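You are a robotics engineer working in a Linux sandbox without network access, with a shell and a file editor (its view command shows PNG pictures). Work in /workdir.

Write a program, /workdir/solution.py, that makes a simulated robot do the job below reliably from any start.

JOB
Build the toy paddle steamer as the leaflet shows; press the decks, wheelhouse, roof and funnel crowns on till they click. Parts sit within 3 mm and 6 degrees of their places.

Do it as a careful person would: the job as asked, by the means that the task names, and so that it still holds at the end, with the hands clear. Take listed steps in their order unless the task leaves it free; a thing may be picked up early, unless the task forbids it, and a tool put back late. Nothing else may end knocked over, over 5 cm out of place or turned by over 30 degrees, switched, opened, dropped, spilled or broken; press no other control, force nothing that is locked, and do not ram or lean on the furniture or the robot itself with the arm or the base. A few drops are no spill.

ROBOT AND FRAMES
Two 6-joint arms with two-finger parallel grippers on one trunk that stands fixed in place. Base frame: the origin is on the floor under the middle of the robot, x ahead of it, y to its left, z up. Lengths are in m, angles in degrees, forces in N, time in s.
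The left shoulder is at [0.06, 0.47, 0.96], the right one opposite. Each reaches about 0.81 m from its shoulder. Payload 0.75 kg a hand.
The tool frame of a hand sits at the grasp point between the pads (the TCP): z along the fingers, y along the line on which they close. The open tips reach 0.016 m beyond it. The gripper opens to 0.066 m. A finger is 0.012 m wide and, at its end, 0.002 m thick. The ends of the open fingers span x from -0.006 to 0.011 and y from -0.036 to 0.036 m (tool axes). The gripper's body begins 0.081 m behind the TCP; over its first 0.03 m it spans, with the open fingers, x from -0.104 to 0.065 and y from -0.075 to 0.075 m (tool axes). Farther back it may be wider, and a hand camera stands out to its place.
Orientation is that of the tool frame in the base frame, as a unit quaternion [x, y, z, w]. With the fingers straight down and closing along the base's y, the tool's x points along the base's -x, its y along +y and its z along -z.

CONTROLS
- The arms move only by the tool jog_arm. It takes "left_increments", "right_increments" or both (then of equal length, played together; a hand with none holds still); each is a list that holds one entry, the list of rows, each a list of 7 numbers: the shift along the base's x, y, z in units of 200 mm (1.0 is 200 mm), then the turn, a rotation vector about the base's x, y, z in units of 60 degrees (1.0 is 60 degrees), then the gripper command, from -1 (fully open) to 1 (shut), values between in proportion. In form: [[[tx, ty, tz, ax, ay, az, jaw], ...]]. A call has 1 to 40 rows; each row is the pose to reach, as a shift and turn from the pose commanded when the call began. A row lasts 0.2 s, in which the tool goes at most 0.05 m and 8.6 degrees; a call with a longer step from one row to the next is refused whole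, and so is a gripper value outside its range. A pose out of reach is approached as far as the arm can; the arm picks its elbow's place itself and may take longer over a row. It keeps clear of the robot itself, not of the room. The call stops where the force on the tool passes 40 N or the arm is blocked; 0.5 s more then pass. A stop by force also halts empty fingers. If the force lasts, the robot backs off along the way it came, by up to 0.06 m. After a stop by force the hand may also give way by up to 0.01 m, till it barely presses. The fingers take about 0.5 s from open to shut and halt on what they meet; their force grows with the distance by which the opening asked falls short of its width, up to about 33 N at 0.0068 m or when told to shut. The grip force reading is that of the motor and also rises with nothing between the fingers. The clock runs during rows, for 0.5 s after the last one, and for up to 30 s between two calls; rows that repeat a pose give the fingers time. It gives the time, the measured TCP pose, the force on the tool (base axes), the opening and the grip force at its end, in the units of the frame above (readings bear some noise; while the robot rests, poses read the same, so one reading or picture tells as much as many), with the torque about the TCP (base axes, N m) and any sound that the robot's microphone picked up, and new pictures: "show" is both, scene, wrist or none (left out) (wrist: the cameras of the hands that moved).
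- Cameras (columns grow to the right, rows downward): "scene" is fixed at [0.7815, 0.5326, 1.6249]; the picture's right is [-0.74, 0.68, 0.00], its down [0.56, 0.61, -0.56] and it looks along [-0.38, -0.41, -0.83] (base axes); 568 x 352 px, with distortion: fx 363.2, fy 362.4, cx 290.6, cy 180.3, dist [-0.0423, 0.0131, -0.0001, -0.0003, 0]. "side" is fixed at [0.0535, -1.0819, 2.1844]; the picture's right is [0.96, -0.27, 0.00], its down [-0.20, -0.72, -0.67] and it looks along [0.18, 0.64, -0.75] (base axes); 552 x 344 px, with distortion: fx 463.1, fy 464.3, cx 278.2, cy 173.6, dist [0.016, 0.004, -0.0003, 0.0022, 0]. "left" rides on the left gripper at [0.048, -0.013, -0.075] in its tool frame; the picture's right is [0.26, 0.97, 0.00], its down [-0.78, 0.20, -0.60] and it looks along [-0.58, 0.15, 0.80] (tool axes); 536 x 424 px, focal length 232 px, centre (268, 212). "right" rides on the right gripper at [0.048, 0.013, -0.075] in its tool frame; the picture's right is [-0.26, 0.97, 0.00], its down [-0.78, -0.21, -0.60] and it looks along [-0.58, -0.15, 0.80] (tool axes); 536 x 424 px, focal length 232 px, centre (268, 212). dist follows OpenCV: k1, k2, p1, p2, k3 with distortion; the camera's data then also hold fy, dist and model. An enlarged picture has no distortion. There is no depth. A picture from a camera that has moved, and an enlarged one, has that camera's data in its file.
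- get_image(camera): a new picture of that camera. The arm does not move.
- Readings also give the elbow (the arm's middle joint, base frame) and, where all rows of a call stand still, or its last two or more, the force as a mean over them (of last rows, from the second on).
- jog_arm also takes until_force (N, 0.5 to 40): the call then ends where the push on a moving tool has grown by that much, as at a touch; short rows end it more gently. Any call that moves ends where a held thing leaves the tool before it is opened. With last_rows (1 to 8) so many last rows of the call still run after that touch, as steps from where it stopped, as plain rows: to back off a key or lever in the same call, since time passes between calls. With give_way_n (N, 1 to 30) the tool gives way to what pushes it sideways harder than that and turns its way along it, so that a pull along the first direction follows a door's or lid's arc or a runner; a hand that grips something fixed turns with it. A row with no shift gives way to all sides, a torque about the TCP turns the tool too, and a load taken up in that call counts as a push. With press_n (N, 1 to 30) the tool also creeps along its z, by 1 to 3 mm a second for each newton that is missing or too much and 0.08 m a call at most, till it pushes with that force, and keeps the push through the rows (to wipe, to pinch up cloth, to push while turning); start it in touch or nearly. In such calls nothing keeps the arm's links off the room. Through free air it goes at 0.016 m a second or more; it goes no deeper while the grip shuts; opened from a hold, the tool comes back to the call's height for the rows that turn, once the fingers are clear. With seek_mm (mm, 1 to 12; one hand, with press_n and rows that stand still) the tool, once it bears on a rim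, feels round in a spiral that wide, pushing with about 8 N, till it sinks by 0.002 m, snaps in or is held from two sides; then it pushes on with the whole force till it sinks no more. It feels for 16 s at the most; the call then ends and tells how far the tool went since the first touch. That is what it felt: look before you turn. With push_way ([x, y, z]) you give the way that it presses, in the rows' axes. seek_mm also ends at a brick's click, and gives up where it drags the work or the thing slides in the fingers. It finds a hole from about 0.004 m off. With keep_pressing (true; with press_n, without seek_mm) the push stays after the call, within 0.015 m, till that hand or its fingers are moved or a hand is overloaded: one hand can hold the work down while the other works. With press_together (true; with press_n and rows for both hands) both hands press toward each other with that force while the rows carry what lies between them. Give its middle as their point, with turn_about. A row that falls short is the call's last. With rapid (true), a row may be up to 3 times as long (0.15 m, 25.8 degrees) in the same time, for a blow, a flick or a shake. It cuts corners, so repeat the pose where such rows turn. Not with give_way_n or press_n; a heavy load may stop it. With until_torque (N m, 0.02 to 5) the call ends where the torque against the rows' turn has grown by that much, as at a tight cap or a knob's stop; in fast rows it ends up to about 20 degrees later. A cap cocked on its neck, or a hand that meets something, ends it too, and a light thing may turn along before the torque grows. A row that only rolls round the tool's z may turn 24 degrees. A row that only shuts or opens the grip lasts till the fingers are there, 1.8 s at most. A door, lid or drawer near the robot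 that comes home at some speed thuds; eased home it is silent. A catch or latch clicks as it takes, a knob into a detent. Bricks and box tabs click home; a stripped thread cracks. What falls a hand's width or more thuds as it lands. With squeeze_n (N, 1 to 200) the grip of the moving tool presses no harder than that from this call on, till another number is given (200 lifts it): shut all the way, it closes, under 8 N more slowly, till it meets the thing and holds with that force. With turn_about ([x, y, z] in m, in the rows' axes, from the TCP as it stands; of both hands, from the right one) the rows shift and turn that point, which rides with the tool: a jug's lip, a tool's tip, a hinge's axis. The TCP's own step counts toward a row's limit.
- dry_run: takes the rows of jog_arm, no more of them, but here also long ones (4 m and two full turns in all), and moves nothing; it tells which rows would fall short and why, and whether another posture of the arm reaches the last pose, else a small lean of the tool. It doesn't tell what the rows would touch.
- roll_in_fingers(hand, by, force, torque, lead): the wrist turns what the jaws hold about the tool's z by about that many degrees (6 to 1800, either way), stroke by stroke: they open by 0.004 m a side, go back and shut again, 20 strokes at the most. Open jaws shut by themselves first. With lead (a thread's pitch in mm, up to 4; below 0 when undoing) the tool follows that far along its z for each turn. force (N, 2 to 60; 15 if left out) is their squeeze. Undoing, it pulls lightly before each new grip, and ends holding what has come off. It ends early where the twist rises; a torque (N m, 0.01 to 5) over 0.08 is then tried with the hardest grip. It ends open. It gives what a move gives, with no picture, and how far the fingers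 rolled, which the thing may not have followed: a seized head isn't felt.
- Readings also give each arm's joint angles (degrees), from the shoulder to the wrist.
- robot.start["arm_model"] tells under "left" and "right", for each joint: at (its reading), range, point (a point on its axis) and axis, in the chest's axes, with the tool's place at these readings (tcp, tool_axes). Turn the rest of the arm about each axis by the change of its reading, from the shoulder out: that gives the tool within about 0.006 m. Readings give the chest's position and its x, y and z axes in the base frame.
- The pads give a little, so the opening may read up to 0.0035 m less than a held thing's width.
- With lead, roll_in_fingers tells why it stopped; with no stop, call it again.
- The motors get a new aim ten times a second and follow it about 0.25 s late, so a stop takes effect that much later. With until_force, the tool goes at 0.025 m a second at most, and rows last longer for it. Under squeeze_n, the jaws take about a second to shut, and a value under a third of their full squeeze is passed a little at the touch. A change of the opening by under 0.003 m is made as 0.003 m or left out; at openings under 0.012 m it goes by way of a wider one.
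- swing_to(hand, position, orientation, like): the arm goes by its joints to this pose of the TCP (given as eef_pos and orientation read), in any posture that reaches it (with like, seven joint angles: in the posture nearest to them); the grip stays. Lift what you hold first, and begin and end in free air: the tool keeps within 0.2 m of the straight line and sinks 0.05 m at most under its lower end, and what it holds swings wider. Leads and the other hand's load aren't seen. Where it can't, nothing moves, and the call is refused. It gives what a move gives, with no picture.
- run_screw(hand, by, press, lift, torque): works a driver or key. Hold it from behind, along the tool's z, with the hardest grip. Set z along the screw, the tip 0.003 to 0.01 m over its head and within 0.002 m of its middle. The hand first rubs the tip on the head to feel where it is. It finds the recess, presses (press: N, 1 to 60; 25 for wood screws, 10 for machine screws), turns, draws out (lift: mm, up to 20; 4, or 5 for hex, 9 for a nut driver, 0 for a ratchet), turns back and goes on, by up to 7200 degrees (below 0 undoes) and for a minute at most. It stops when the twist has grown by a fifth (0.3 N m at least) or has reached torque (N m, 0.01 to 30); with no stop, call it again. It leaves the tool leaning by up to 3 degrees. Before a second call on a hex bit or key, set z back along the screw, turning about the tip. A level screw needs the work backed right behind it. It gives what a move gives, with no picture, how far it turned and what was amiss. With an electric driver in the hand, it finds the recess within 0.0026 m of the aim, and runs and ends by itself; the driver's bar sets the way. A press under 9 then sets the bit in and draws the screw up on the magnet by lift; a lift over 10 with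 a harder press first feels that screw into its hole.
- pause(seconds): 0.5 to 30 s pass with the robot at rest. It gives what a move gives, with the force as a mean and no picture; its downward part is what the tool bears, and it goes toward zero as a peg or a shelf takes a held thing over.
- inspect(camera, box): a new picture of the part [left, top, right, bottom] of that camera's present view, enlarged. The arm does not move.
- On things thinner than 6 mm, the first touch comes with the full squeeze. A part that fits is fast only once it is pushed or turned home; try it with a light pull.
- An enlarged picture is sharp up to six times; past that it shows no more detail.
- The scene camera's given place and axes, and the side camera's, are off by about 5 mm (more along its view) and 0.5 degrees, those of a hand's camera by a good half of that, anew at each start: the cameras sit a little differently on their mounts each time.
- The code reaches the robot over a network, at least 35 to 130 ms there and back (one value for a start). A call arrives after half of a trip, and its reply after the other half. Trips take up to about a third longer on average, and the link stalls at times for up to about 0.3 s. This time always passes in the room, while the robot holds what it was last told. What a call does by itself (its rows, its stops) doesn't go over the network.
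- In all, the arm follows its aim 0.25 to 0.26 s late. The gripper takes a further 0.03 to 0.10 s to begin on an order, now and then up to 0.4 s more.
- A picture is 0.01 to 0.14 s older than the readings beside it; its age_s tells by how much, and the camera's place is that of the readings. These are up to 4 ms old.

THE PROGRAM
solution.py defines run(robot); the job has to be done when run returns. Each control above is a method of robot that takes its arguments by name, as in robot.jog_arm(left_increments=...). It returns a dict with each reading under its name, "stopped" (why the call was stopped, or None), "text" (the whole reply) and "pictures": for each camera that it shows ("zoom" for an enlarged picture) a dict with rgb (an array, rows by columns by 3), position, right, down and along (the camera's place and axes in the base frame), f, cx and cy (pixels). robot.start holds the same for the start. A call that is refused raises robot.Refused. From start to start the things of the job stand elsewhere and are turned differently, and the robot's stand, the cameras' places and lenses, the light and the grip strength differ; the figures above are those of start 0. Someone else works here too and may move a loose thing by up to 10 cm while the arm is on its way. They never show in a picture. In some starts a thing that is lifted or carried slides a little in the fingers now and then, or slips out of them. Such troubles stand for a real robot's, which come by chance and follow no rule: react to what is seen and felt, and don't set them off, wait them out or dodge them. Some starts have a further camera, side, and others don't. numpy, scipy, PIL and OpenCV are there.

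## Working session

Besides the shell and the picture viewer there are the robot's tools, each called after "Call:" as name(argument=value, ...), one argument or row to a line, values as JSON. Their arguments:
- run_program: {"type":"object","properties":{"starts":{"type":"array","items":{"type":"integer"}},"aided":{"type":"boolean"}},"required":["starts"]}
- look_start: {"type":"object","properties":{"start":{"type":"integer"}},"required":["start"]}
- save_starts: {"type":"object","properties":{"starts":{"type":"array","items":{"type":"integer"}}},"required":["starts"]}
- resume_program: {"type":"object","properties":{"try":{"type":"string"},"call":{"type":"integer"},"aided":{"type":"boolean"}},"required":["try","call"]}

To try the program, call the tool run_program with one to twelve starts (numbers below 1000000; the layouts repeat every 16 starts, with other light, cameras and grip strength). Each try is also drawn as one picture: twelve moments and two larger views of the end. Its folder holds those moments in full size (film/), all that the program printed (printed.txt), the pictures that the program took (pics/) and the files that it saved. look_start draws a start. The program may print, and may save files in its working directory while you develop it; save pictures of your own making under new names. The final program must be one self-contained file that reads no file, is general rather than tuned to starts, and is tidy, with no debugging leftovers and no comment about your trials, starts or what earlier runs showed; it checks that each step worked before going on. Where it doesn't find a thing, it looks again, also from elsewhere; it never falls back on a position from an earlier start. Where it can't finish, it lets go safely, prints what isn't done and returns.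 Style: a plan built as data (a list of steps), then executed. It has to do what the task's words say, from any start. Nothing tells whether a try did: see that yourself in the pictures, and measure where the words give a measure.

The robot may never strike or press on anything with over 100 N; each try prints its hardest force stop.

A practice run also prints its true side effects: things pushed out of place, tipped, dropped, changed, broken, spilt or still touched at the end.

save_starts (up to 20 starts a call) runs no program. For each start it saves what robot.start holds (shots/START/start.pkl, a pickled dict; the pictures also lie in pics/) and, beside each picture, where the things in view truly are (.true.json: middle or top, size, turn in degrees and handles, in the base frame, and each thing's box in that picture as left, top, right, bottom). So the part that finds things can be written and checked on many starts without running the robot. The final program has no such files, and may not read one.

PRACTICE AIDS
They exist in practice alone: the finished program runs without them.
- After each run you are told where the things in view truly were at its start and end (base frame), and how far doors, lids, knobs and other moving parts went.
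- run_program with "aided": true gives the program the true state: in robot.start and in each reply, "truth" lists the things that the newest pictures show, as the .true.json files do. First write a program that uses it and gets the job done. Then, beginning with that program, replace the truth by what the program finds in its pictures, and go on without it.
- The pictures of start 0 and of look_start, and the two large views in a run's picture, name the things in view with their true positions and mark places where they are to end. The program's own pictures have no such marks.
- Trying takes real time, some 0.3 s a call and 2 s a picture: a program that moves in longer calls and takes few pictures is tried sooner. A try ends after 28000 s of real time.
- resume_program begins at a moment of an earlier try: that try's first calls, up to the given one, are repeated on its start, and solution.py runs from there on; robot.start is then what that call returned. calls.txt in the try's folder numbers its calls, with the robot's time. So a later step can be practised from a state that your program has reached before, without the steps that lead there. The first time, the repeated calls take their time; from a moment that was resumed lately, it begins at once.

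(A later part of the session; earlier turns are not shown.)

```bash
cd /workdir && cat src/header.txt src/a_geom.py src/b_solids.py
```

```text
"""Builds the toy paddle steamer.

PLAN lists the leaflet's steps and `run` carries them out. The hand cameras find the parts by colour
and measure them by fitting their shapes to edges; the same measurements calibrate the arms.
Each step is checked by the grip's opening, by sight and, where a part has to click, by ear.
"""
import contextlib
import functools
import itertools
import math
from dataclasses import dataclass, field, replace

import cv2
import numpy as np
from scipy import ndimage
from scipy.sparse import csgraph
from scipy.spatial import ConvexHull
from scipy.spatial.transform import Rotation

MM = 0.001
DEG = math.pi / 180
X, Y, Z = np.eye(3)


# ---------------------------------------------------------------- rigid motions

def turn(vector):
    """The rotation matrix of a rotation vector (radians)."""
    return cv2.Rodrigues(np.asarray(vector, float))[0]


def turn_vector(rotation):
    return cv2.Rodrigues(np.ascontiguousarray(rotation))[0].ravel()


def frame(position=(0, 0, 0), rotation=np.eye(3)):
    """One pose or a stack of them."""
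    pose = np.zeros(max(np.shape(position)[:-1], rotation.shape[:-2], key=len) + (4, 4))
    pose[..., :3, :3], pose[..., :3, 3], pose[..., 3, 3] = rotation, position, 1
    return pose


def at(x=0, y=0, z=0, yaw=0):
    """A level pose, given in millimetres and degrees."""
    return frame(np.array([x, y, z]) * MM, turn(Z * yaw * DEG))


def inverse(pose):
    return frame(-pose[:3, 3] @ pose[:3, :3], pose[:3, :3].T)


def carry(pose, points):
    return points @ pose[:3, :3].T + pose[:3, 3]


def carry_all(poses, points):
    return points @ poses[..., :3, :3].swapaxes(-1, -2) + poses[..., None, :3, 3]


def shifted(pose, shift):
    return frame(pose[..., :3, 3] + shift, pose[..., :3, :3])


def nudged(pose, twist):
    """The pose shifted by twist[:3] and turned about its own origin by twist[3:]."""
    return frame(pose[:3, 3] + twist[:3], turn(twist[3:]) @ pose[:3, :3])


def twist_between(start, end):
    return np.r_[end[:3, 3] - start[:3, 3], turn_vector(end[:3, :3] @ start[:3, :3].T)]


def lever(offset):
    """The matrix that restates a twist at a point lying `offset` away."""
    matrix = np.eye(6)
    matrix[:3, 3:] = np.cross(offset, np.eye(3))
    return matrix


def in_axes(rotation):
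    """The matrix that rotates both halves of a twist."""
    return np.kron(np.eye(2), rotation)


def spread(x, y, z, roll, pitch, yaw):
    """The covariance of a twist with these deviations (millimetres and degrees)."""
    return np.diag((np.array([x, y, z, roll, pitch, yaw]) * np.repeat([MM, DEG], 3)) ** 2)


def length(vectors):
    return np.sqrt(np.sum(np.square(vectors), axis=-1))


def unit(vectors):
    return vectors / np.maximum(length(vectors), 1e-12)[..., None]


def angle_between(a, b):
    return math.acos(np.clip(unit(a) @ unit(b), -1, 1))
from a_geom import *


# ---------------------------------------------------------------- solids

class Loft:
    """A convex body through a stack of outlines with equally many corners (mm)."""

    def __init__(self, outlines):
        self.outlines = np.array(outlines, float) * MM
        self.corners = self.outlines.reshape(-1, 3)
        planes = ConvexHull(self.corners).equations
        planes = planes[np.unique(planes.round(4), axis=0, return_index=True)[1]]
        self.normals, self.offsets = planes[:, :3], planes[:, 3]
        self.middle = (self.corners.min(0) + self.corners.max(0)) / 2
        self.radius = length(self.corners - self.middle).max()

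    def segments(self, eye):
        """The lines that can show as edges from `eye`, as pairs of end points."""
        rims = np.stack([self.outlines, np.roll(self.outlines, -1, 1)], 2)
        return np.concatenate([rims.reshape(-1, 2, 3), self.uprights(eye).reshape(-1, 2, 3)])

    def uprights(self, eye):
        return np.stack([self.outlines[:-1], self.outlines[1:]], 2)

    def encloses(self, points):
        return (points @ self.normals.T + self.offsets < 0).all(1)

    def cross(self, eye, rays):
        """Where the rays enter and leave the body, and through which faces."""
        slope = rays @ self.normals.T + 1e-12
        reach = -(self.normals @ eye + self.offsets) / slope
        entries = np.where(slope < 0, reach, -np.inf)
        exits = np.where(slope > 0, reach, np.inf)
        face_in, face_out, rows = entries.argmax(1), exits.argmin(1), np.arange(len(rays))
        return entries[rows, face_in], exits[rows, face_out], face_in, face_out


class Lathe(Loft):
    """A convex body turned about an upright axis, from a profile of (radius, height)."""

    def __init__(self, profile, x=0, y=0):
        angles = np.arange(24) * math.tau / 24
        circle = np.stack([np.cos(angles), np.sin(angles), 0 * angles], 1) * 1.007
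        super().__init__([circle * r + (x, y, z) for r, z in profile])
        self.profile = np.array(profile, float) * MM
        self.axis = np.array([x, y]) * MM

    def uprights(self, eye):
        pairs = np.stack([self.profile[:-1], self.profile[1:]], 1)
        r, z = pairs[..., 0], pairs[..., 1]
        away = eye[:2] - self.axis
        at_eye = r[:, 0] + (r[:, 1] - r[:, 0]) * (eye[2] - z[:, 0]) / (z[:, 1] - z[:, 0])
        half = np.arccos(np.clip(at_eye / (length(away) + 1e-9), -1, 1))
        angle = (math.atan2(away[1], away[0]) + np.stack([half, -half]))[..., None]
        return np.stack([self.axis[0] + r * np.cos(angle), self.axis[1] + r * np.sin(angle),
                         z + 0 * angle], -1)


def prism(polygon, bottom, top):
    return Loft([[(x, y, z) for x, y in polygon] for z in (bottom, top)])


def block(size_x, size_y, bottom, top, x=0, y=0, bevel=0):
    """A box about (x, y) whose top edges may be bevelled."""
    levels = [(0, bottom), (0, top - bevel), (bevel, top)] if bevel else [(0, bottom), (0, top)]
    return Loft([[(x + i * (size_x / 2 - cut), y + j * (size_y / 2 - cut), z)
                  for i, j in ((1, 1), (-1, 1), (-1, -1), (1, -1))] for cut, z in levels])


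def peg(radius, bottom, top, x=0, y=0, bevel=0):
    """A cylinder about (x, y) whose top edge may be bevelled."""
    tip = [(radius, top - bevel), (radius - bevel, top)] if bevel else [(radius, top)]
    return Lathe([(radius, bottom)] + tip, x, y)


def bore(radius, bottom, top, x=0, y=0, sink=1):
    """The two bodies that make up a hole with a countersunk mouth."""
    return [peg(radius, bottom - 0.01, top - sink + 0.01, x, y),
            Lathe([(radius, top - sink), (radius + sink, top + 0.01)], x, y)]


def plate(polygon, near, far):
    """A polygon in (x, z), drawn out along y."""
    return Loft([[(x, y, z) for x, z in polygon] for y in (near, far)])


def mirrored(half):
    """The polygon that has this half and its mirror image about the x axis."""
    return list(half) + [(x, -y) for x, y in reversed(half)]


@dataclass
class Solid:
    colour: str
    body: Loft
    holes: list = field(default_factory=list)
    exact: bool = True      # whether its edges are known well enough to measure by

    def moved(self, pose, exact):
        body, *holes = (Loft(carry(pose, loft.outlines) / MM) for loft in [self.body] + self.holes)
        return Solid(self.colour, body, holes, exact and self.exact)

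    def hit(self, eye, rays):
        """How far along each ray the solid is met (inf if not), and its normal there."""
        depth, end, face, _ = self.body.cross(eye, rays)
        normal = self.body.normals[face]
        voids = []
        for hole in self.holes:
            near = np.flatnonzero(passing(eye, rays, hole.middle, hole.radius) & (depth < end))
            if len(near):
                voids.append((hole, near, *hole.cross(eye, rays[near])))
        for hole, near, start, stop, _, face in voids + voids[-2::-1]:
            inside = (start <= depth[near]) & (depth[near] < stop)
            depth[near[inside]] = stop[inside]
            normal[near[inside]] = -hole.normals[face[inside]]
        return np.where((depth < end) & (depth > 0), depth, np.inf), normal


def passing(eye, rays, middle, radius):
    """Which unit rays from `eye` pass through a ball."""
    offset = middle - eye
    return offset @ offset - np.maximum(rays @ offset, 0) ** 2 < radius ** 2


def dotted(segments, spacing):
    """Points spread along segments: the segment of each, and how far along it lies."""
    counts = np.ceil(length(segments[:, 1] - segments[:, 0]) / spacing - 0.05).astype(int)
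    which = np.repeat(np.arange(len(segments)), counts)
    return which, (np.arange(len(which)) - (np.cumsum(counts) - counts)[which] + 0.5) / counts[which]


class Shape:
    """A rigid thing made of solids."""

    def __init__(self, *solids):
        self.solids = solids
        corners = np.concatenate([solid.body.corners for solid in solids])
        self.corners = corners[ConvexHull(corners).vertices]
        self.middle = (corners.min(0) + corners.max(0)) / 2
        self.radius = length(corners - self.middle).max()
        self.girth = np.median(np.ptp(corners, axis=0))

    def segments(self, eye):
        return np.concatenate([loft.segments(eye) for solid in self.solids if solid.exact
                               for loft in [solid.body] + solid.holes])

    def contains(self, points):
        """Whether any of the points lies within the shape."""
        for solid in self.solids:
            inside = points[length(points - solid.body.middle) < solid.body.radius]
            inside = inside[solid.body.encloses(inside)]
            for hole in solid.holes if len(inside) else ():
                inside = inside[~hole.encloses(inside)]
            if len(inside):
                return True
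        return False


def cast(placed, rays):
    """Trace unit rays from the origin to (shape, pose) pairs.

    Gives each ray's depth, the index of the pair met (or -1), its colour and its normal.
    """
    depth, owner = np.full(len(rays), np.inf), np.full(len(rays), -1)
    colour, normal = np.full(len(rays), 'table', 'U8'), np.zeros_like(rays)
    for index, (shape, pose) in enumerate(placed):
        near = np.flatnonzero(passing(np.zeros(3), rays, carry(pose, shape.middle), shape.radius))
        eye, local = -pose[:3, 3] @ pose[:3, :3], rays[near] @ pose[:3, :3]
        for solid in shape.solids if len(near) else ():
            some = np.flatnonzero(passing(eye, local, solid.body.middle, solid.body.radius))
            if len(some):
                reach, facing = solid.hit(eye, local[some])
                first = reach < depth[near[some]]
                rows = near[some[first]]
                depth[rows], owner[rows], colour[rows] = reach[first], index, solid.colour
                normal[rows] = facing[first] @ pose[:3, :3].T
    return depth, owner, colour, normal
```

```bash
cd /workdir && cat src/c_parts.py
```

```text
from b_solids import *


# ---------------------------------------------------------------- the kit (millimetres)

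def pocket(size_x, size_y, x):
    mouth = Loft([[(x + i * (size_x / 2 + cut), j * (size_y / 2 + cut), z)
                   for i, j in ((1, 1), (-1, 1), (-1, -1), (1, -1))] for cut, z in ((0, 10.5), (1.5, 12.01))])
    return Solid('red', block(size_x + 6, size_y + 6, 4, 12, x), [block(size_x, size_y, 4, 10.51, x), mouth])


def outrigger(near, far):
    cuts = ([(-127.5, 33), (-120.5, 33), (-117.5, 36.01), (-130.5, 36.01)],
            [(-127.5, 24.5), (-120.5, 24.5), (-120.5, 33.01), (-127.5, 33.01)])
    return Solid('red', block(46, far - near, 16, 36, -117, (near + far) / 2),
                 [plate(cut, near - 0.01, far + 0.01) for cut in cuts])


def hull_shape():
    rim = np.array(mirrored([(-94, 34.6), (-92.8, 35.8), (69.4, 35.9), (77.4, 35.1), (87.3, 32.5), (97.2, 29.7),
                             (107.1, 26), (115.1, 21.3), (123, 15), (133.9, 5.4), (135.9, 1.6)]))
    inward = unit(np.roll(rim, -1, 0) - rim)[:, ::-1] * (1, -1)
    before = np.roll(inward, 1, 0)
    inward = (inward + before) / (1 + np.sum(inward * before, 1))[:, None]
    body = Loft([[(x, y, z) for x, y in rim + cut * inward] for cut, z in ((1, 0), (0, 1), (0, 35.15), (0.85, 36))])
    recess = prism(mirrored([(-89.1, 29.4), (67.8, 29.4), (80.1, 17.2)]), 28, 36.01)
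    return Shape(Solid('red', body, [recess, block(154.8, 52, 4, 28.01, -8.3), peg(4.6, 22, 36.01, 93)]),
                 Solid('red', peg(4.5, 36, 48, 119, bevel=1)), pocket(44.8, 22.8, -56), pocket(56.8, 18.8, 32),
                 outrigger(26.6, 34.6), outrigger(-34.6, -26.6))


def pillar_holes(x, top):
    return [body for i in (-59, 59) for y in (-19, 19) for body in
            bore(3.7, 1, top, x + i, y, 1.2) + [Lathe([(4.9, -0.01), (3.7, 1)], x + i, y)]]


def ring_shape():
    around = np.radians([-90, -50, -15, 15, 50, 90])
    return Shape(Solid('striped', Lathe(list(zip(9.3 + 3.8 * np.cos(around), 4 + 4 * np.sin(around)))),
                       [Lathe([(9.3, -0.01), (6.3, 1.3)]), peg(5.5, 1.29, 6.71), Lathe([(6.3, 6.7), (9.3, 8.01)])]))


def wheel_shape():
    blade = np.array(mirrored([(25, 1.3), (-25, 1.3)]))
    return Shape(Solid('steel', peg(2.9, -35, 35)),
                 Solid('orange', peg(18.7, -24.7, -21.6)), Solid('orange', peg(18.7, 21.6, 24.7)),
                 *[Solid('orange', prism(blade @ turn(Z * k * 45 * DEG)[:2, :2], -24, 24)) for k in range(4)])


def rack_shape():
    holes = [peg(4.4, 10, 18.01, 45 * k, -44.2) for k in range(4)] + [peg(4.7, 4, 18.01)]
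    return Shape(Solid('beech', block(184, 84, 0, 18, 68, -22), holes),
                 Solid('beech', peg(2.5, 18, 31.6, 75)), Solid('beech', peg(3, 18, 29.6, 130)))


METALS = ('steel', 'grey')
SHAPES = dict(
    hull=hull_shape(), rack=rack_shape(), ring=ring_shape(), wheel=wheel_shape(),
    motor=Shape(Solid('grey', block(44, 22, 0, 20)),
                *[Solid('brass', peg(r, 20, 20.5, x), exact=False) for x, r in ((0, 9), (12.7, 4), (-12.7, 4))]),
    ballast=Shape(Solid('steel', block(56, 18, 0, 14))),
    main=Shape(Solid('cream', prism(mirrored([(-84, 29), (72, 29), (84, 17)]), 0, 8), pillar_holes(-5, 8)),
               Solid('white', block(69.4, 33.4, 8, 17.4, -5, bevel=1.5))),
    saloon=Shape(Solid('blue', block(76, 40, 0, 26), [block(70, 34, -0.01, 26.01)])),
    pillar=Shape(Solid('pale', peg(6.1, 7.3, 32.7)), Solid('pale', peg(3.5, 32.7, 40, bevel=1.1)),
                 Solid('pale', Lathe([(2.4, 0), (3.5, 1.1), (3.5, 7.3)]))),
    upper=Shape(Solid('white', block(138, 56, 0, 7, bevel=0.7), pillar_holes(0, 7)),
                Solid('white', block(21.4, 31.4, 7, 13, 35, bevel=1.5)),
                Solid('white', peg(5, 7, 20, -37, bevel=1)), Solid('white', peg(5, 7, 20, -3, bevel=1))),
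    funnel=Shape(Solid('yellow', peg(9.45, 0, 26.5), [peg(5.15, -0.01, 26.51)]),
                 Solid('red', peg(9.65, 26.5, 32), [peg(9.45, 26.49, 32.01)]),
                 Solid('yellow', peg(9.45, 26.5, 44), bore(5.15, 26.5, 44, sink=0.9))),
    house=Shape(Solid('teal', block(28, 38, 0, 24), [block(22, 32, -0.01, 24.01)])),
    crown=Shape(Solid('black', peg(13, 0, 12.7), bore(5.4, 7, 12.7, sink=2.4) + [peg(9.8, -0.01, 7)])),
    roof=Shape(Solid('red', block(34, 44, 6.1, 9.7, bevel=0.5)), Solid('red', block(21.4, 31.4, 0, 6.1)),
               Solid('yellow', peg(6.1, 9.7, 20, bevel=2))),
    mast=Shape(Solid('brown', peg(6, 14, 76)), Solid('brown', peg(3, 76, 94, bevel=0.9)),
               Solid('brown', peg(4.2, 0, 14))),
    flag=Shape(Solid('green', peg(6.4, 0, 18), bore(3.2, 0, 18)),
               Solid('green', plate([(-5.9, 1.3), (-31.8, 9), (-5.9, 16.7)], -1.2, 1.2))),
)


def pinches(width, heading, heights, places=((0, 0, 0),), cost=0):
    """Ways to pinch a part at these heights, the best first, and at these (x, y, cost).

    The heading is that of the closing line: None for any, 'up' for along the part's upright.
    """
    return [((x, y, z), heading, width, cost + extra + 0.6 * rank)
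            for rank, z in enumerate(heights) for x, y, extra in places]


class Kind:
    """A sort of part.

    `symmetry` turns about its upright look alike, and so does a `reversible` one upside down.
    It rests with its direction `up` upward, at first `lifts` above the table.
    """

    def __init__(self, name, shape, colour, pinches=(), symmetry=1, reversible=False, up=(0, 0, 1), lifts=(0,)):
        self.name, self.shape, self.colour = name, SHAPES.get(shape, shape), colour
        self.pinches, self.symmetry, self.up, self.lifts = pinches, symmetry, up, lifts
        self.palette = list(dict.fromkeys(['table', colour] + [solid.colour for solid in self.shape.solids]))
        self.palette += ['dusk'] * any(metal in self.palette for metal in METALS)
        overs = [at(), frame(2 * Z * self.shape.middle[2], turn(X * math.pi))][:1 + reversible]
        self.turns = np.array([over @ at(yaw=360 * k / symmetry) for over in overs for k in range(symmetry)])

    def rests(self):
        """Every direction of the part that can point up while it lies on the table."""
        planes, ups = ConvexHull(self.shape.corners - self.shape.corners.mean(0)).equations, [self.up]
        for plane in planes[np.argsort(-planes[:, 3])]:
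            balanced = (planes[:, :3] @ (-plane[3] * plane[:3]) + planes[:, 3]).max() < 1e-6
            lowest = planes[planes[:, :3] @ plane[:3] > 0.95, 3].max() < plane[3] + 0.01 * MM
            if balanced and lowest and (self.turns[:, :3, :3] @ -plane[:3] @ np.transpose(ups)).max() < 0.75:
                ups.append(tuple(-plane[:3]))
        return tuple(ups)

    def distinct(self, rotations, tolerance):
        """These rotations of the part, without those that look like an earlier one."""
        kept = np.zeros((0, 3, 3))
        for rotation in rotations:
            if not (np.einsum('aij,bij->ab', kept, rotation @ self.turns[:, :3, :3]) > 1 + 2 * math.cos(tolerance)).any():
                kept = np.concatenate([kept, rotation[None]])
        return kept

    def doubles(self, pose):
        """This pose and those others of about the same bulk that could be taken for it."""
        corners, middle = self.shape.corners, self.shape.middle
        size, quarters = np.ptp(corners, axis=0), sorted(Rotation.create_group('O').as_matrix(), key=lambda r: -r.trace())
        quarters = [r for r in quarters if (abs(r) @ size / size).max() < 1.45 and (r[2, 2] > 0.9 or size.max() < 0.2)]
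        poses = pose @ frame(middle, self.distinct(quarters, 20 * DEG)) @ frame(-middle)
        lowest = carry_all(poses, corners)[..., 2].min(1)
        return shifted(poses, np.outer(lowest[0] - lowest, Z))


ROUND = 24
HULL = Kind('hull', 'hull', 'red',
            pinches(10, 90, [19], [(x, y, abs(x - 10) / 40) for x in (-25, 10, 45) for y in (31, -31)]))
RACK = Kind('rack', 'rack', 'beech')
MOTOR = Kind('motor', 'motor', 'grey', pinches(22, 90, [10, 12.5, 15]) + pinches(44, 0, [10], cost=3), 2)
BALLAST = Kind('ballast', 'ballast', 'steel', pinches(18, 90, [7, 9, 11]) + pinches(56, 0, [7], cost=4), 2, True)
MAIN_DECK = Kind('main deck', 'main', 'cream',
                 pinches(33.4, 90, [11, 12.3, 13.6], [(-3, 0, 0), (-27, 0, 1), (17, 0, 1)]))
WHEEL = Kind('paddle wheel', 'wheel', 'orange', pinches(49.4, 'up', [0], [(9.2, 3.8, 0), (12, 5, 0.7)]), 8, True,
             up=(0.924, 0.383, 0))
SALOON = Kind('saloon', 'saloon', 'blue', pinches(40, 90, [13, 17], [(0, 0, 0), (20, 0, 1), (-20, 0, 1)])
              + pinches(3, 0, [17], [(36.5, 0, 5), (-36.5, 0, 5)]), 2, True)
PILLAR = Kind('pillar', 'pillar', 'pale', pinches(12.2, 90, [23, 27, 19]), ROUND, True)
UPPER_DECK = Kind('upper deck', 'upper', 'white',
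                  pinches(10, None, [11, 13], [(-3, 0, 0), (-37, 0, 3)]) + pinches(31.4, 90, [10.5], [(35, 0, 3)]))
FUNNEL = Kind('funnel', 'funnel', 'yellow', pinches(19, 90, [30, 22, 36]), ROUND)
WHEELHOUSE = Kind('wheelhouse', 'house', 'teal', pinches(38, 90, [12, 17]) + pinches(28, 0, [12, 17]), 2, True)
CROWN = Kind('crown', 'crown', 'black', pinches(26, 90, [5.5, 7.5]), ROUND)
ROOF = Kind('roof', 'roof', 'red', pinches(12.2, None, [13, 15]) + pinches(44, 90, [6.5], cost=1), 2)
MAST = Kind('mast', 'mast', 'brown', pinches(11.6, 90, [58, 45]), ROUND, lifts=(4,))
RING = Kind('life ring', 'ring', 'striped', pinches(26, 90, [2.5, 4, 5]), ROUND, True, lifts=(25,))
FLAG = Kind('flag', 'flag', 'green',
            pinches(2.4, 90, [8], [(-17, 0, 0), (-21, 0, 0.6)]) + pinches(12.8, None, [8, 11], cost=4)
            + pinches(12.8, 25, [9], [(1.35, -2.9, 8)]) + pinches(12.8, -25, [9], [(1.35, 2.9, 8)])
            + pinches(18, 'up', [9]), 1, True, lifts=(0, 8, 17.5))

# What lies on the table, in the order in which it is easiest to find.
KIT = [HULL, MAIN_DECK, WHEEL, UPPER_DECK, ROOF, FUNNEL, FUNNEL, MAST, RING, RACK, SALOON, WHEELHOUSE,
       BALLAST, MOTOR, PILLAR, PILLAR, PILLAR, PILLAR, CROWN, CROWN, FLAG]


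# ---------------------------------------------------------------- the leaflet

@dataclass(eq=False)
class Step:
    """Fit a part of some kind to an earlier one."""
    name: str
    kind: Kind
    onto: str
    seat: np.ndarray        # the part's pose on that one
    depth: float            # how far it goes in (mm)
    click: bool = False     # whether it has to be pressed home
    drop: float = 0         # how far above its seat it is let go (mm)
    force: float = 30       # the most that it is pressed with while it is held (N)
    tucked: bool = False    # whether its seat has no lead-in, so that a corner has to go first


PLAN = [
    Step('motor', MOTOR, 'hull', at(-56, 0, 4), 8),
    Step('ballast', BALLAST, 'hull', at(32, 0, 4), 8, drop=3),
    Step('main deck', MAIN_DECK, 'hull', at(-4.6, 0, 28), 8, click=True, force=40, tucked=True),
    Step('paddle wheel', WHEEL, 'hull', at(-124, 0, 27.5) @ frame(rotation=turn(X * 90 * DEG)) @ at(yaw=67.5), 11,
         drop=3, force=5),
    Step('saloon', SALOON, 'main deck', at(-5, 0, 8), 9.4),
    Step('aft port pillar', PILLAR, 'main deck', at(-64, 19, 0.7), 7.3),
    Step('aft starboard pillar', PILLAR, 'main deck', at(-64, -19, 0.7), 7.3),
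    Step('forward port pillar', PILLAR, 'main deck', at(54, 19, 0.7), 7.3),
    Step('forward starboard pillar', PILLAR, 'main deck', at(54, -19, 0.7), 7.3),
    Step('upper deck', UPPER_DECK, 'main deck', at(-5, 0, 34), 6.7, click=True, force=40),
    Step('aft funnel', FUNNEL, 'upper deck', at(-37, 0, 7), 13),
    Step('forward funnel', FUNNEL, 'upper deck', at(-3, 0, 7), 13),
    Step('wheelhouse', WHEELHOUSE, 'upper deck', at(35, 0, 7), 6, click=True),
    Step('aft crown', CROWN, 'aft funnel', at(0, 0, 37), 7, click=True),
    Step('forward crown', CROWN, 'forward funnel', at(0, 0, 37), 7, click=True),
    Step('roof', ROOF, 'wheelhouse', at(0, 0, 18), 6, click=True, force=40),
    Step('mast', MAST, 'hull', at(93, 0, 22), 14),
    Step('life ring', RING, 'hull', at(119, 0, 36), 12, drop=2),
    Step('flag', FLAG, 'mast', at(0, 0, 76), 18, drop=0.5, force=5),
]

# Where each part belongs in the hull's frame.
BERTHS = functools.reduce(lambda berths, step: berths | {step.name: berths[step.onto] @ step.seat}, PLAN, {'hull': at()})
```

```bash
cd /workdir && cat src/d_sight.py src/e_belief.py
```

```text
from c_parts import *


# ---------------------------------------------------------------- pictures

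WOOD = np.array([0.80, 0.69, 0.53], np.float32)     # the table's colour once balanced

# Ranges of hue (degrees), saturation and value in a balanced picture.
COLOURS = {
    'table': ((27, 38), (0.26, 0.56), (0.25, 1.20)),
    'beech': ((26, 38), (0.36, 0.72), (0.25, 1.20)),
    'red': ((-15, 10), (0.40, 1.00), (0.14, 1.30)),
    'orange': ((13, 27), (0.68, 1.00), (0.22, 1.30)),
    'yellow': ((35, 58), (0.64, 1.00), (0.25, 1.40)),
    'cream': ((42, 58), (0.41, 0.85), (0.40, 1.40)),
    'brass': ((33, 58), (0.38, 0.90), (0.32, 1.40)),
    'green': ((85, 142), (0.33, 1.00), (0.12, 1.20)),
    'teal': ((152, 198), (0.30, 1.00), (0.12, 1.20)),
    'blue': ((208, 242), (0.35, 1.00), (0.14, 1.30)),
    'brown': ((16, 27), (0.60, 0.95), (0.18, 0.68)),
    'white': ((-180, 180), (0.00, 0.21), (0.50, 2.00)),
    'pale': ((-180, 180), (0.00, 0.28), (0.45, 2.00)),
    'steel': ((-180, 180), (0.00, 0.17), (0.45, 2.00)),
    'grey': ((-180, 180), (0.00, 0.22), (0.18, 0.62)),
    'dusk': ((-180, 180), (0.00, 1.00), (0.00, 0.50)),
    'black': ((-180, 180), (0.00, 1.00), (0.00, 0.28)),
}


def misfit(colour, hsv):
    """How far each of these pixels lies outside a colour's range; 1 is clearly outside."""
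    if colour == 'striped':
        return np.minimum(misfit('orange', hsv), misfit('white', hsv))
    (h0, h1), (s0, s1), (v0, v1) = COLOURS[colour]
    hue = 180 - abs(180 - abs(hsv[..., 0] - (h0 + h1) / 2)) - (h1 - h0) / 2
    saturation = np.maximum(s0 - hsv[..., 1], hsv[..., 1] - s1)
    value = np.maximum(v0 - hsv[..., 2], hsv[..., 2] - v1)
    return np.maximum(hue / 4, np.maximum(saturation, value) / 0.08).clip(0)


def likeness(colour, hsv):
    """How well (0 to 1) each of these pixels passes for a colour."""
    return (1 - misfit(colour, hsv)).clip(0)


def shaded(colours, normals, up):
    """These colours of surfaces as they appear: metal is bright only where it faces up."""
    return np.where(np.isin(colours, METALS) & (normals @ up < 0.5), 'dusk', colours)


def camera_pose(picture):
    axes = np.array([picture['right'], picture['down'], picture['along']], float).T
    return frame(picture['position'], turn(turn_vector(axes)))


def wood_colour(picture):
    """The colour that the table has in a picture which shows much of it."""
    pixels = picture['rgb'][::4, ::4].astype(np.float32) / 255
    hue, saturation, value = cv2.split(cv2.cvtColor(pixels, cv2.COLOR_RGB2HSV))
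    wooden = (abs(hue - 39) < 17) & (abs(saturation - 0.33) < 0.19) & (value > 0.35)
    return np.median(pixels[wooden & (value >= np.percentile(value[wooden], 30))], axis=0)


def sharpened(whole, tiles):
    """A picture at twice its size, with (box, enlarged picture) tiles pasted in."""
    rgb = cv2.resize(whole['rgb'], None, fx=2, fy=2, interpolation=cv2.INTER_CUBIC)
    for (left, top, right, bottom), tile in tiles:
        part = rgb[2 * top:2 * bottom, 2 * left:2 * right]
        part[:] = np.minimum(cv2.resize(tile['rgb'], part.shape[1::-1]) * (part.mean() / tile['rgb'].mean()), 255)
    return dict(whole, rgb=rgb, **{key: 2 * whole[key] for key in ('f', 'cx', 'cy')})


class Picture:
    """A hand camera's picture, colour-balanced on the table's wood."""

    def __init__(self, picture, wood):
        self.focal, self.up = picture['f'], camera_pose(picture)[2, :3]
        self.centre = np.array([picture['cx'], picture['cy']]) - 0.5
        raw = cv2.GaussianBlur(picture['rgb'].astype(np.float32) / 255, (0, 0), 0.8)
        self.size = np.array(raw.shape[1::-1])
        self.rgb = raw * (WOOD / wood)

    def hsv(self):
        return cv2.cvtColor(self.rgb, cv2.COLOR_RGB2HSV)

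    def map_of(self, colour):
        """How well each pixel passes for a colour, its surroundings considered."""
        like = likeness(colour, self.hsv)
        if colour == 'striped':
            for stripe in ('orange', 'white'):
                like *= ndimage.maximum_filter(like * likeness(stripe, self.hsv), round(self.focal / 12))
            like = ndimage.grey_closing(like, 5)
        if colour == 'pale':
            around = cv2.medianBlur((self.hsv[..., 1] * 255).astype(np.uint8), min(round(self.focal / 5) | 1, 255))
            like *= np.clip((np.minimum(around / 255, 0.4) - self.hsv[..., 1] - 0.035) / 0.05, 0, 1)
        return like

    def project(self, points):
        """The pixels of points given in the camera's frame."""
        return points[..., :2] / np.maximum(points[..., 2:], 0.005) * self.focal + self.centre

    def rays(self, pixels):
        flat = (pixels - self.centre) / self.focal
        return unit(np.concatenate([flat, np.ones_like(flat[..., :1])], -1))

    def shows(self, pixels, border=3):
        return ((pixels >= border) & (pixels <= self.size - 1 - border)).all(-1)

    def sample(self, pixels):
        return cv2.remap(self.rgb, pixels.astype(np.float32), None, cv2.INTER_LINEAR,
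                         borderMode=cv2.BORDER_REPLICATE)


# ---------------------------------------------------------------- fitting a shape to edges

class Outline:
    """Points on the edges that a shape would show; poses are in the camera's frame."""

    def __init__(self, picture, shape, pose, others):
        segments = shape.segments(-pose[:3, 3] @ pose[:3, :3])
        distance = length(carry(pose, shape.middle))
        which, along = dotted(segments, max(shape.radius / 45, 1 * MM, 3 * distance / picture.focal))
        step = segments[which, 1] - segments[which, 0]
        local = segments[which, 0] + along[:, None] * step
        points = carry(pose, local)
        placed = [(shape, pose)] + others
        rows = np.flatnonzero(picture.shows(picture.project(points)))
        step = unit(step) @ pose[:3, :3].T
        grazing = 1 / np.maximum(length(np.cross(step, unit(points))), 0.25)
        rows = rows[cast(placed, unit(points[rows]))[0] > length(points[rows]) - 1.3 * MM * grazing[rows]]
        points, step, count = points[rows], step[rows], len(rows)
        pixels = picture.project(points)
        tangent = unit(picture.project(points + step * 0.1 * MM) - pixels)
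        across = tangent[:, ::-1] * (1, -1)
        gap = np.maximum(0.4 * MM * picture.focal / points[:, 2:], 1.3)
        sides = np.concatenate([pixels - gap * across, pixels + gap * across])
        depth, owner, colour, normal = (
            values.reshape(2, count, *values.shape[1:]) for values in cast(placed, picture.rays(sides)))
        depth, colour = np.minimum(depth, 9) - length(points), shaded(colour, normal, picture.up)
        slack = (1.5 * MM + 4 * gap[:, 0] * points[:, 2] / picture.focal) * grazing[rows]
        rim = (colour[0] != colour[1]) | (owner[0] != owner[1])
        crease = (np.sum(normal[0] * normal[1], -1) < 0.8) | (abs(depth[0] - depth[1]) > slack)
        own = ((owner == 0) & (abs(depth) < 1.5 * slack)).any(0)
        covered = ((owner > 0) & (depth < -slack)).any(0)
        keep = (rim | crease) & own & ~covered
        self.which, self.along = which[rows][keep], along[rows][keep]
        self.local, self.pixels, self.across = local[rows][keep], pixels[keep], across[keep]
        self.colours = colour[:, keep]
        self.contrast = self.colours[0] != self.colours[1]

    def evidence(self, picture, reach):
        """For each point, how much each offset across the edge looks like that edge.

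        Gives the scores (zero but at gradient peaks) and the offsets' sub-pixel places.
        """
        steps = np.arange(-reach - 3, reach + 4)
        grid = self.pixels[:, None] + steps[:, None] * self.across[:, None]
        along = (self.across[:, ::-1] * (1, -1))[:, None]
        rgb = (picture.sample(grid - along) + picture.sample(grid + along)) / 2
        slope = length(rgb[:, 2:] - rgb[:, :-2])
        before, here, after = slope[:, 1:-3], slope[:, 2:-2], slope[:, 3:-1]
        peak = (here >= before) & (here > after)
        place = steps[3:-3] + np.where(peak, (after - before) / (4 * here - 2 * (before + after) + 1e-9), 0)
        hsv = cv2.cvtColor(rgb, cv2.COLOR_RGB2HSV)
        misfits = np.zeros((2,) + rgb.shape[:2])
        for colour in set(self.colours.ravel()):
            for side, chosen in enumerate(self.colours == colour):
                misfits[side, chosen] = misfit(colour, hsv[chosen])
        own = np.minimum([misfits[0, :, :-6], misfits[1, :, 6:]], [misfits[0, :, 1:-5], misfits[1, :, 5:-1]])
        beyond = np.stack([misfits[0, :, 6:], misfits[1, :, :-6]])
        distinct = (beyond - own).clip(0, 1) * (1 - own / 6)
        like = np.where(self.contrast[:, None], np.maximum(1 - own, distinct), 1 - own / 3).clip(0)
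        like = np.where((self.colours == 'table')[..., None], np.maximum(like, 0.7 * beyond[::-1].clip(0, 1)), like)
        fitting = np.prod(0.15 + 0.85 * like, 0)
        strength = here ** 2 / (here ** 2 + 0.045 ** 2)
        return peak * strength * fitting * np.where(self.contrast, 1, 0.6)[:, None], place

    def offsets(self, picture, pose):
        """The points' offsets across their edges at this pose, and the rates by twist."""
        points = carry(pose, self.local)
        offset = np.sum((picture.project(points) - self.pixels) * self.across, 1)
        depth = points[:, 2:]
        rate = np.c_[self.across, -np.sum(self.across * points[:, :2] / depth, 1)] * picture.focal / depth
        return offset, np.c_[rate, np.cross(points - pose[:3, 3], rate)]


@dataclass
class Fit:
    pose: np.ndarray            # in the camera's frame
    information: np.ndarray     # what the edges tell about a twist of that pose
    pull: np.ndarray            # and which way they pull it
    quality: float              # the share of the outline that was found
    closeness: float            # the share that it matches exactly
    outline: Outline


DRAWS = np.random.default_rng(0).standard_normal((5, 400, 6))


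def root(covariance):
    values, vectors = np.linalg.eigh(covariance)
    return vectors * np.sqrt(np.maximum(values, 1e-14))


def best_draw(score, rates, start):
    """The whitened twist near `start` under which the outline meets most evidence."""
    reach = score.shape[1] // 2
    rows = np.arange(0, len(score), 1 + len(score) // 200)
    score, rates = score[rows], rates[rows]
    steps = np.arange(-reach, reach + 1)
    best, mean, scatter = start, start, np.eye(6) * 1.2
    for draws in DRAWS:
        blur = max(1.0, 0.35 * np.median(length(rates @ scatter)))
        kernel = np.exp(-0.5 * ((steps[:, None] - steps) / blur) ** 2)
        soft = np.pad((score ** 3 @ kernel ** 3) ** (1 / 3), ((0, 0), (1, 1)))
        tries = np.vstack([best, mean + draws @ scatter.T])
        columns = np.clip(np.rint((tries - start) @ rates.T).astype(int) + reach + 1, 0, 2 * reach + 2)
        merit = soft[np.arange(len(rows)), columns].mean(1) - 0.004 * np.sum(tries ** 2, 1)
        elite = tries[np.argsort(-merit)[:20]]
        best, mean = elite[0], elite[:8].mean(0)
        scatter = root((elite - mean).T @ (elite - mean) / len(elite) + 0.03 * scatter @ scatter.T)
    return best


def damped(score, misses, tolerance):
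    """The edges' scores, lowered the more the farther they lie from where they should."""
    return score / (1 + (misses / tolerance[:, None]) ** 2 / 2) ** 2


def fit_shape(picture, shape, pose, covariance, others):
    """Fit a shape to the picture's edges, from a pose known to within `covariance`."""
    scale = root(covariance)
    state = np.zeros(6)
    for coarse in (True, True, False):
        outline = Outline(picture, shape, nudged(pose, scale @ state), others)
        if len(outline.local) < 12:
            return None
        rates = outline.offsets(picture, nudged(pose, scale @ state))[1] @ scale
        doubt = np.percentile(length(rates), 80)
        score, place = outline.evidence(picture, int(np.clip(3 * doubt + 4, 6, 60)) if coarse else 6)
        if coarse:
            state = best_draw(score, rates, state)
        sharp, lenient = np.hypot(0.35, np.outer((0.12, 0.3), MM * picture.focal / carry(pose, outline.local)[:, 2]))
        rows = np.arange(len(score))
        for width in (4, 3, 2, 1.5, 1.5):
            offset, rates = outline.offsets(picture, nudged(pose, scale @ state))
            misses = place - offset[:, None]
            merits = damped(score, misses, width * sharp)
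            miss, merit = misses[rows, merits.argmax(1)], merits.max(1)
            weight = merit / sharp ** 2 / (1 + merit.sum() / 30)
            information, pull = rates.T @ (rates * weight[:, None]), rates.T @ (weight * miss)
            change = np.linalg.solve(scale.T @ information @ scale + np.eye(6), scale.T @ pull - state)
            state = state + change
        if np.percentile(abs(offset), 90) < 2.5:
            break
    outline.merit, outline.miss = merit, miss  # DEV
    shares = np.minimum([damped(score, misses, 1.5 * lenient).max(1) / 0.3, merit / 0.4], 1)
    quality, closeness = np.average(shares, 1, np.where(outline.contrast, 1, 0.3))
    return Fit(nudged(pose, scale @ state), information, pull - information @ scale @ change, quality, closeness, outline)
from d_sight import *


# ---------------------------------------------------------------- arm kinematics

SHOULDERS = {'left': np.array([0.06, 0.47, 0.96]), 'right': np.array([0.06, -0.47, 0.96])}
AXES = (Z, Y, Y, X, Y, X)
LINKS = np.array([(0, 0, 0), (0.05955, 0, 0.3), (0.3, 0, 0), (0, 0, 0), (0, 0, 0), (0.1998, 0, 0)])
TOOL_AXES = np.array([[0, 0, 1.0], [0, 1, 0], [-1, 0, 0]])


def forward(angles):
    """The tool's pose from the shoulder at these joint angles, and its twist for each joint's turn."""
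    point, rotation, axes, points = np.zeros(3), np.eye(3), [], []
    for axis, angle, link in zip(AXES, angles, LINKS):
        axes.append(rotation @ axis)
        points.append(point)
        rotation = rotation @ turn(axis * angle)
        point = point + rotation @ link
    return frame(point, rotation @ TOOL_AXES), np.c_[np.cross(axes, point - points), axes].T


def joints_for(poses):
    """The joint angles for one tool pose or a stack of them; NaN where out of reach."""
    wrist = poses[..., :3, 3] - LINKS[5, 0] * poses[..., :3, 2]
    span, upper, fore = length(wrist), length(LINKS[1]), LINKS[2, 0]
    crook = math.atan2(LINKS[1, 0], LINKS[1, 2])
    with np.errstate(invalid='ignore'):
        bend = np.arccos((span ** 2 - upper ** 2 - fore ** 2) / (2 * upper * fore))
        rise = np.arccos((span ** 2 + upper ** 2 - fore ** 2) / (2 * span * upper))
    waist = np.arctan2(wrist[..., 1], wrist[..., 0])
    shoulder = math.pi / 2 - crook - rise - np.arcsin(wrist[..., 2] / span)
    elbow = bend + crook - math.pi / 2
    dip = shoulder + elbow
    ahead = np.stack([np.cos(waist) * np.cos(dip), np.sin(waist) * np.cos(dip), -np.sin(dip)], -1)
    beside = np.stack([-np.sin(waist), np.cos(waist), 0 * waist], -1)
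    rest = np.stack([ahead, beside, np.cross(ahead, beside)], -2) @ poses[..., :3, :3] @ TOOL_AXES.T
    return np.stack([waist, shoulder, elbow,
                     np.arctan2(rest[..., 1, 0], -rest[..., 2, 0]),
                     np.arccos(np.clip(rest[..., 0, 0], -1, 1)),
                     np.arctan2(rest[..., 0, 1], rest[..., 0, 2])], -1)


# ---------------------------------------------------------------- what is believed

class Belief:
    """One Kalman filter over the arms' errors, the table's height and all things' poses."""

    def __init__(self):
        self.mean, self.covariance = np.zeros(0), np.zeros((0, 0))

    def new_slot(self):
        self.mean, self.covariance = np.pad(self.mean, (0, 6)), np.pad(self.covariance, (0, 6))
        return slice(len(self.mean) - 6, len(self.mean))

    def reset(self, slot, covariance):
        self.mean[slot] = self.covariance[slot] = self.covariance[:, slot] = 0
        self.covariance[slot, slot] = covariance

    def absorb(self, observer, node, pose, information, pull=np.zeros(6)):
        """Take in a measurement of the node's pose in the observer's frame."""
        prior = self.mean
        for _ in range(2):
            expected, rates = node.seen_from(observer)
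            shared = self.covariance @ rates.T
            gain = shared @ np.linalg.inv(np.eye(6) + information @ rates @ shared)
            miss = twist_between(pose, expected) + rates @ (prior - self.mean)
            self.mean = prior + gain @ (pull - information @ miss)
        reduced = self.covariance - gain @ information @ shared.T
        self.covariance = (reduced + reduced.T) / 2


class Node:
    """A frame whose pose in its parent's frame is a base pose and an uncertain twist."""

    def __init__(self, belief, parent, base, covariance):
        self.belief, self.slot = belief, belief.new_slot()
        self.put(parent, base, covariance)

    def put(self, parent, base, covariance):
        self.parent, self.base = parent, base
        self.belief.reset(self.slot, covariance)

    @property
    def local(self):
        return nudged(self.base, self.belief.mean[self.slot])

    @property
    def pose(self):
        return self.parent.pose @ self.local if self.parent else self.local

    def rates(self):
        """The frame's twist for a change of each entry of the belief."""
        rates = np.zeros((6, len(self.belief.mean)))
        if not self.parent:
            rates[:, self.slot] = np.eye(6)
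            return rates
        rotation = self.parent.pose[:3, :3]
        rates[:, self.slot] = in_axes(rotation)
        return rates + lever(rotation @ self.local[:3, 3]) @ self.parent.rates()

    def seen_from(self, other):
        """The frame's pose in another frame, and the rates of that."""
        own, theirs = self.pose, other.pose
        rates = self.rates() - lever(own[:3, 3] - theirs[:3, 3]) @ other.rates()
        return inverse(theirs) @ own, in_axes(theirs[:3, :3].T) @ rates

    def doubt_from(self, other):
        """The frame's pose in another frame, and the covariance of that."""
        pose, rates = self.seen_from(other)
        return pose, rates @ self.belief.covariance @ rates.T

    def loosen(self, covariance):
        self.belief.covariance[self.slot, self.slot] += covariance

    def fade(self, share, covariance):
        """Forget this share of what is known about the twist, which then has `covariance`."""
        belief, keep = self.belief, math.sqrt(1 - share)
        belief.mean[self.slot] *= keep
        belief.covariance[self.slot] *= keep
        belief.covariance[:, self.slot] *= keep
        self.loosen(covariance * share)

    def attach(self, parent):
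        """From now on ride with another frame, from the present pose."""
        pose, rates = self.seen_from(parent)
        shared = rates @ self.belief.covariance
        self.parent, self.base = parent, pose
        self.belief.mean[self.slot] = 0
        self.belief.covariance[self.slot], self.belief.covariance[:, self.slot] = shared, shared.T
        self.belief.covariance[self.slot, self.slot] = shared @ rates.T


class Linkage(Node):
    """An arm's tool frame: its joints stand at their readings plus uncertain offsets."""

    def __init__(self, belief, shoulder):
        super().__init__(belief, shoulder, None, np.diag((np.array([0.7, 0.5, 0.6, 2, 1.7, 2.5]) * DEG) ** 2))
        self.angles, self.cache = np.zeros(6), (None, None)

    @property
    def offsets(self):
        return self.belief.mean[self.slot]

    def solved(self):
        angles = self.angles + self.offsets
        if not np.array_equal(angles, self.cache[0]):
            self.cache = angles, forward(angles)
        return self.cache[1]

    @property
    def local(self):
        return self.solved()[0]

    def rates(self):
        rates = super().rates()
        rates[:, self.slot] = rates[:, self.slot] @ self.solved()[1]
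        return rates
```

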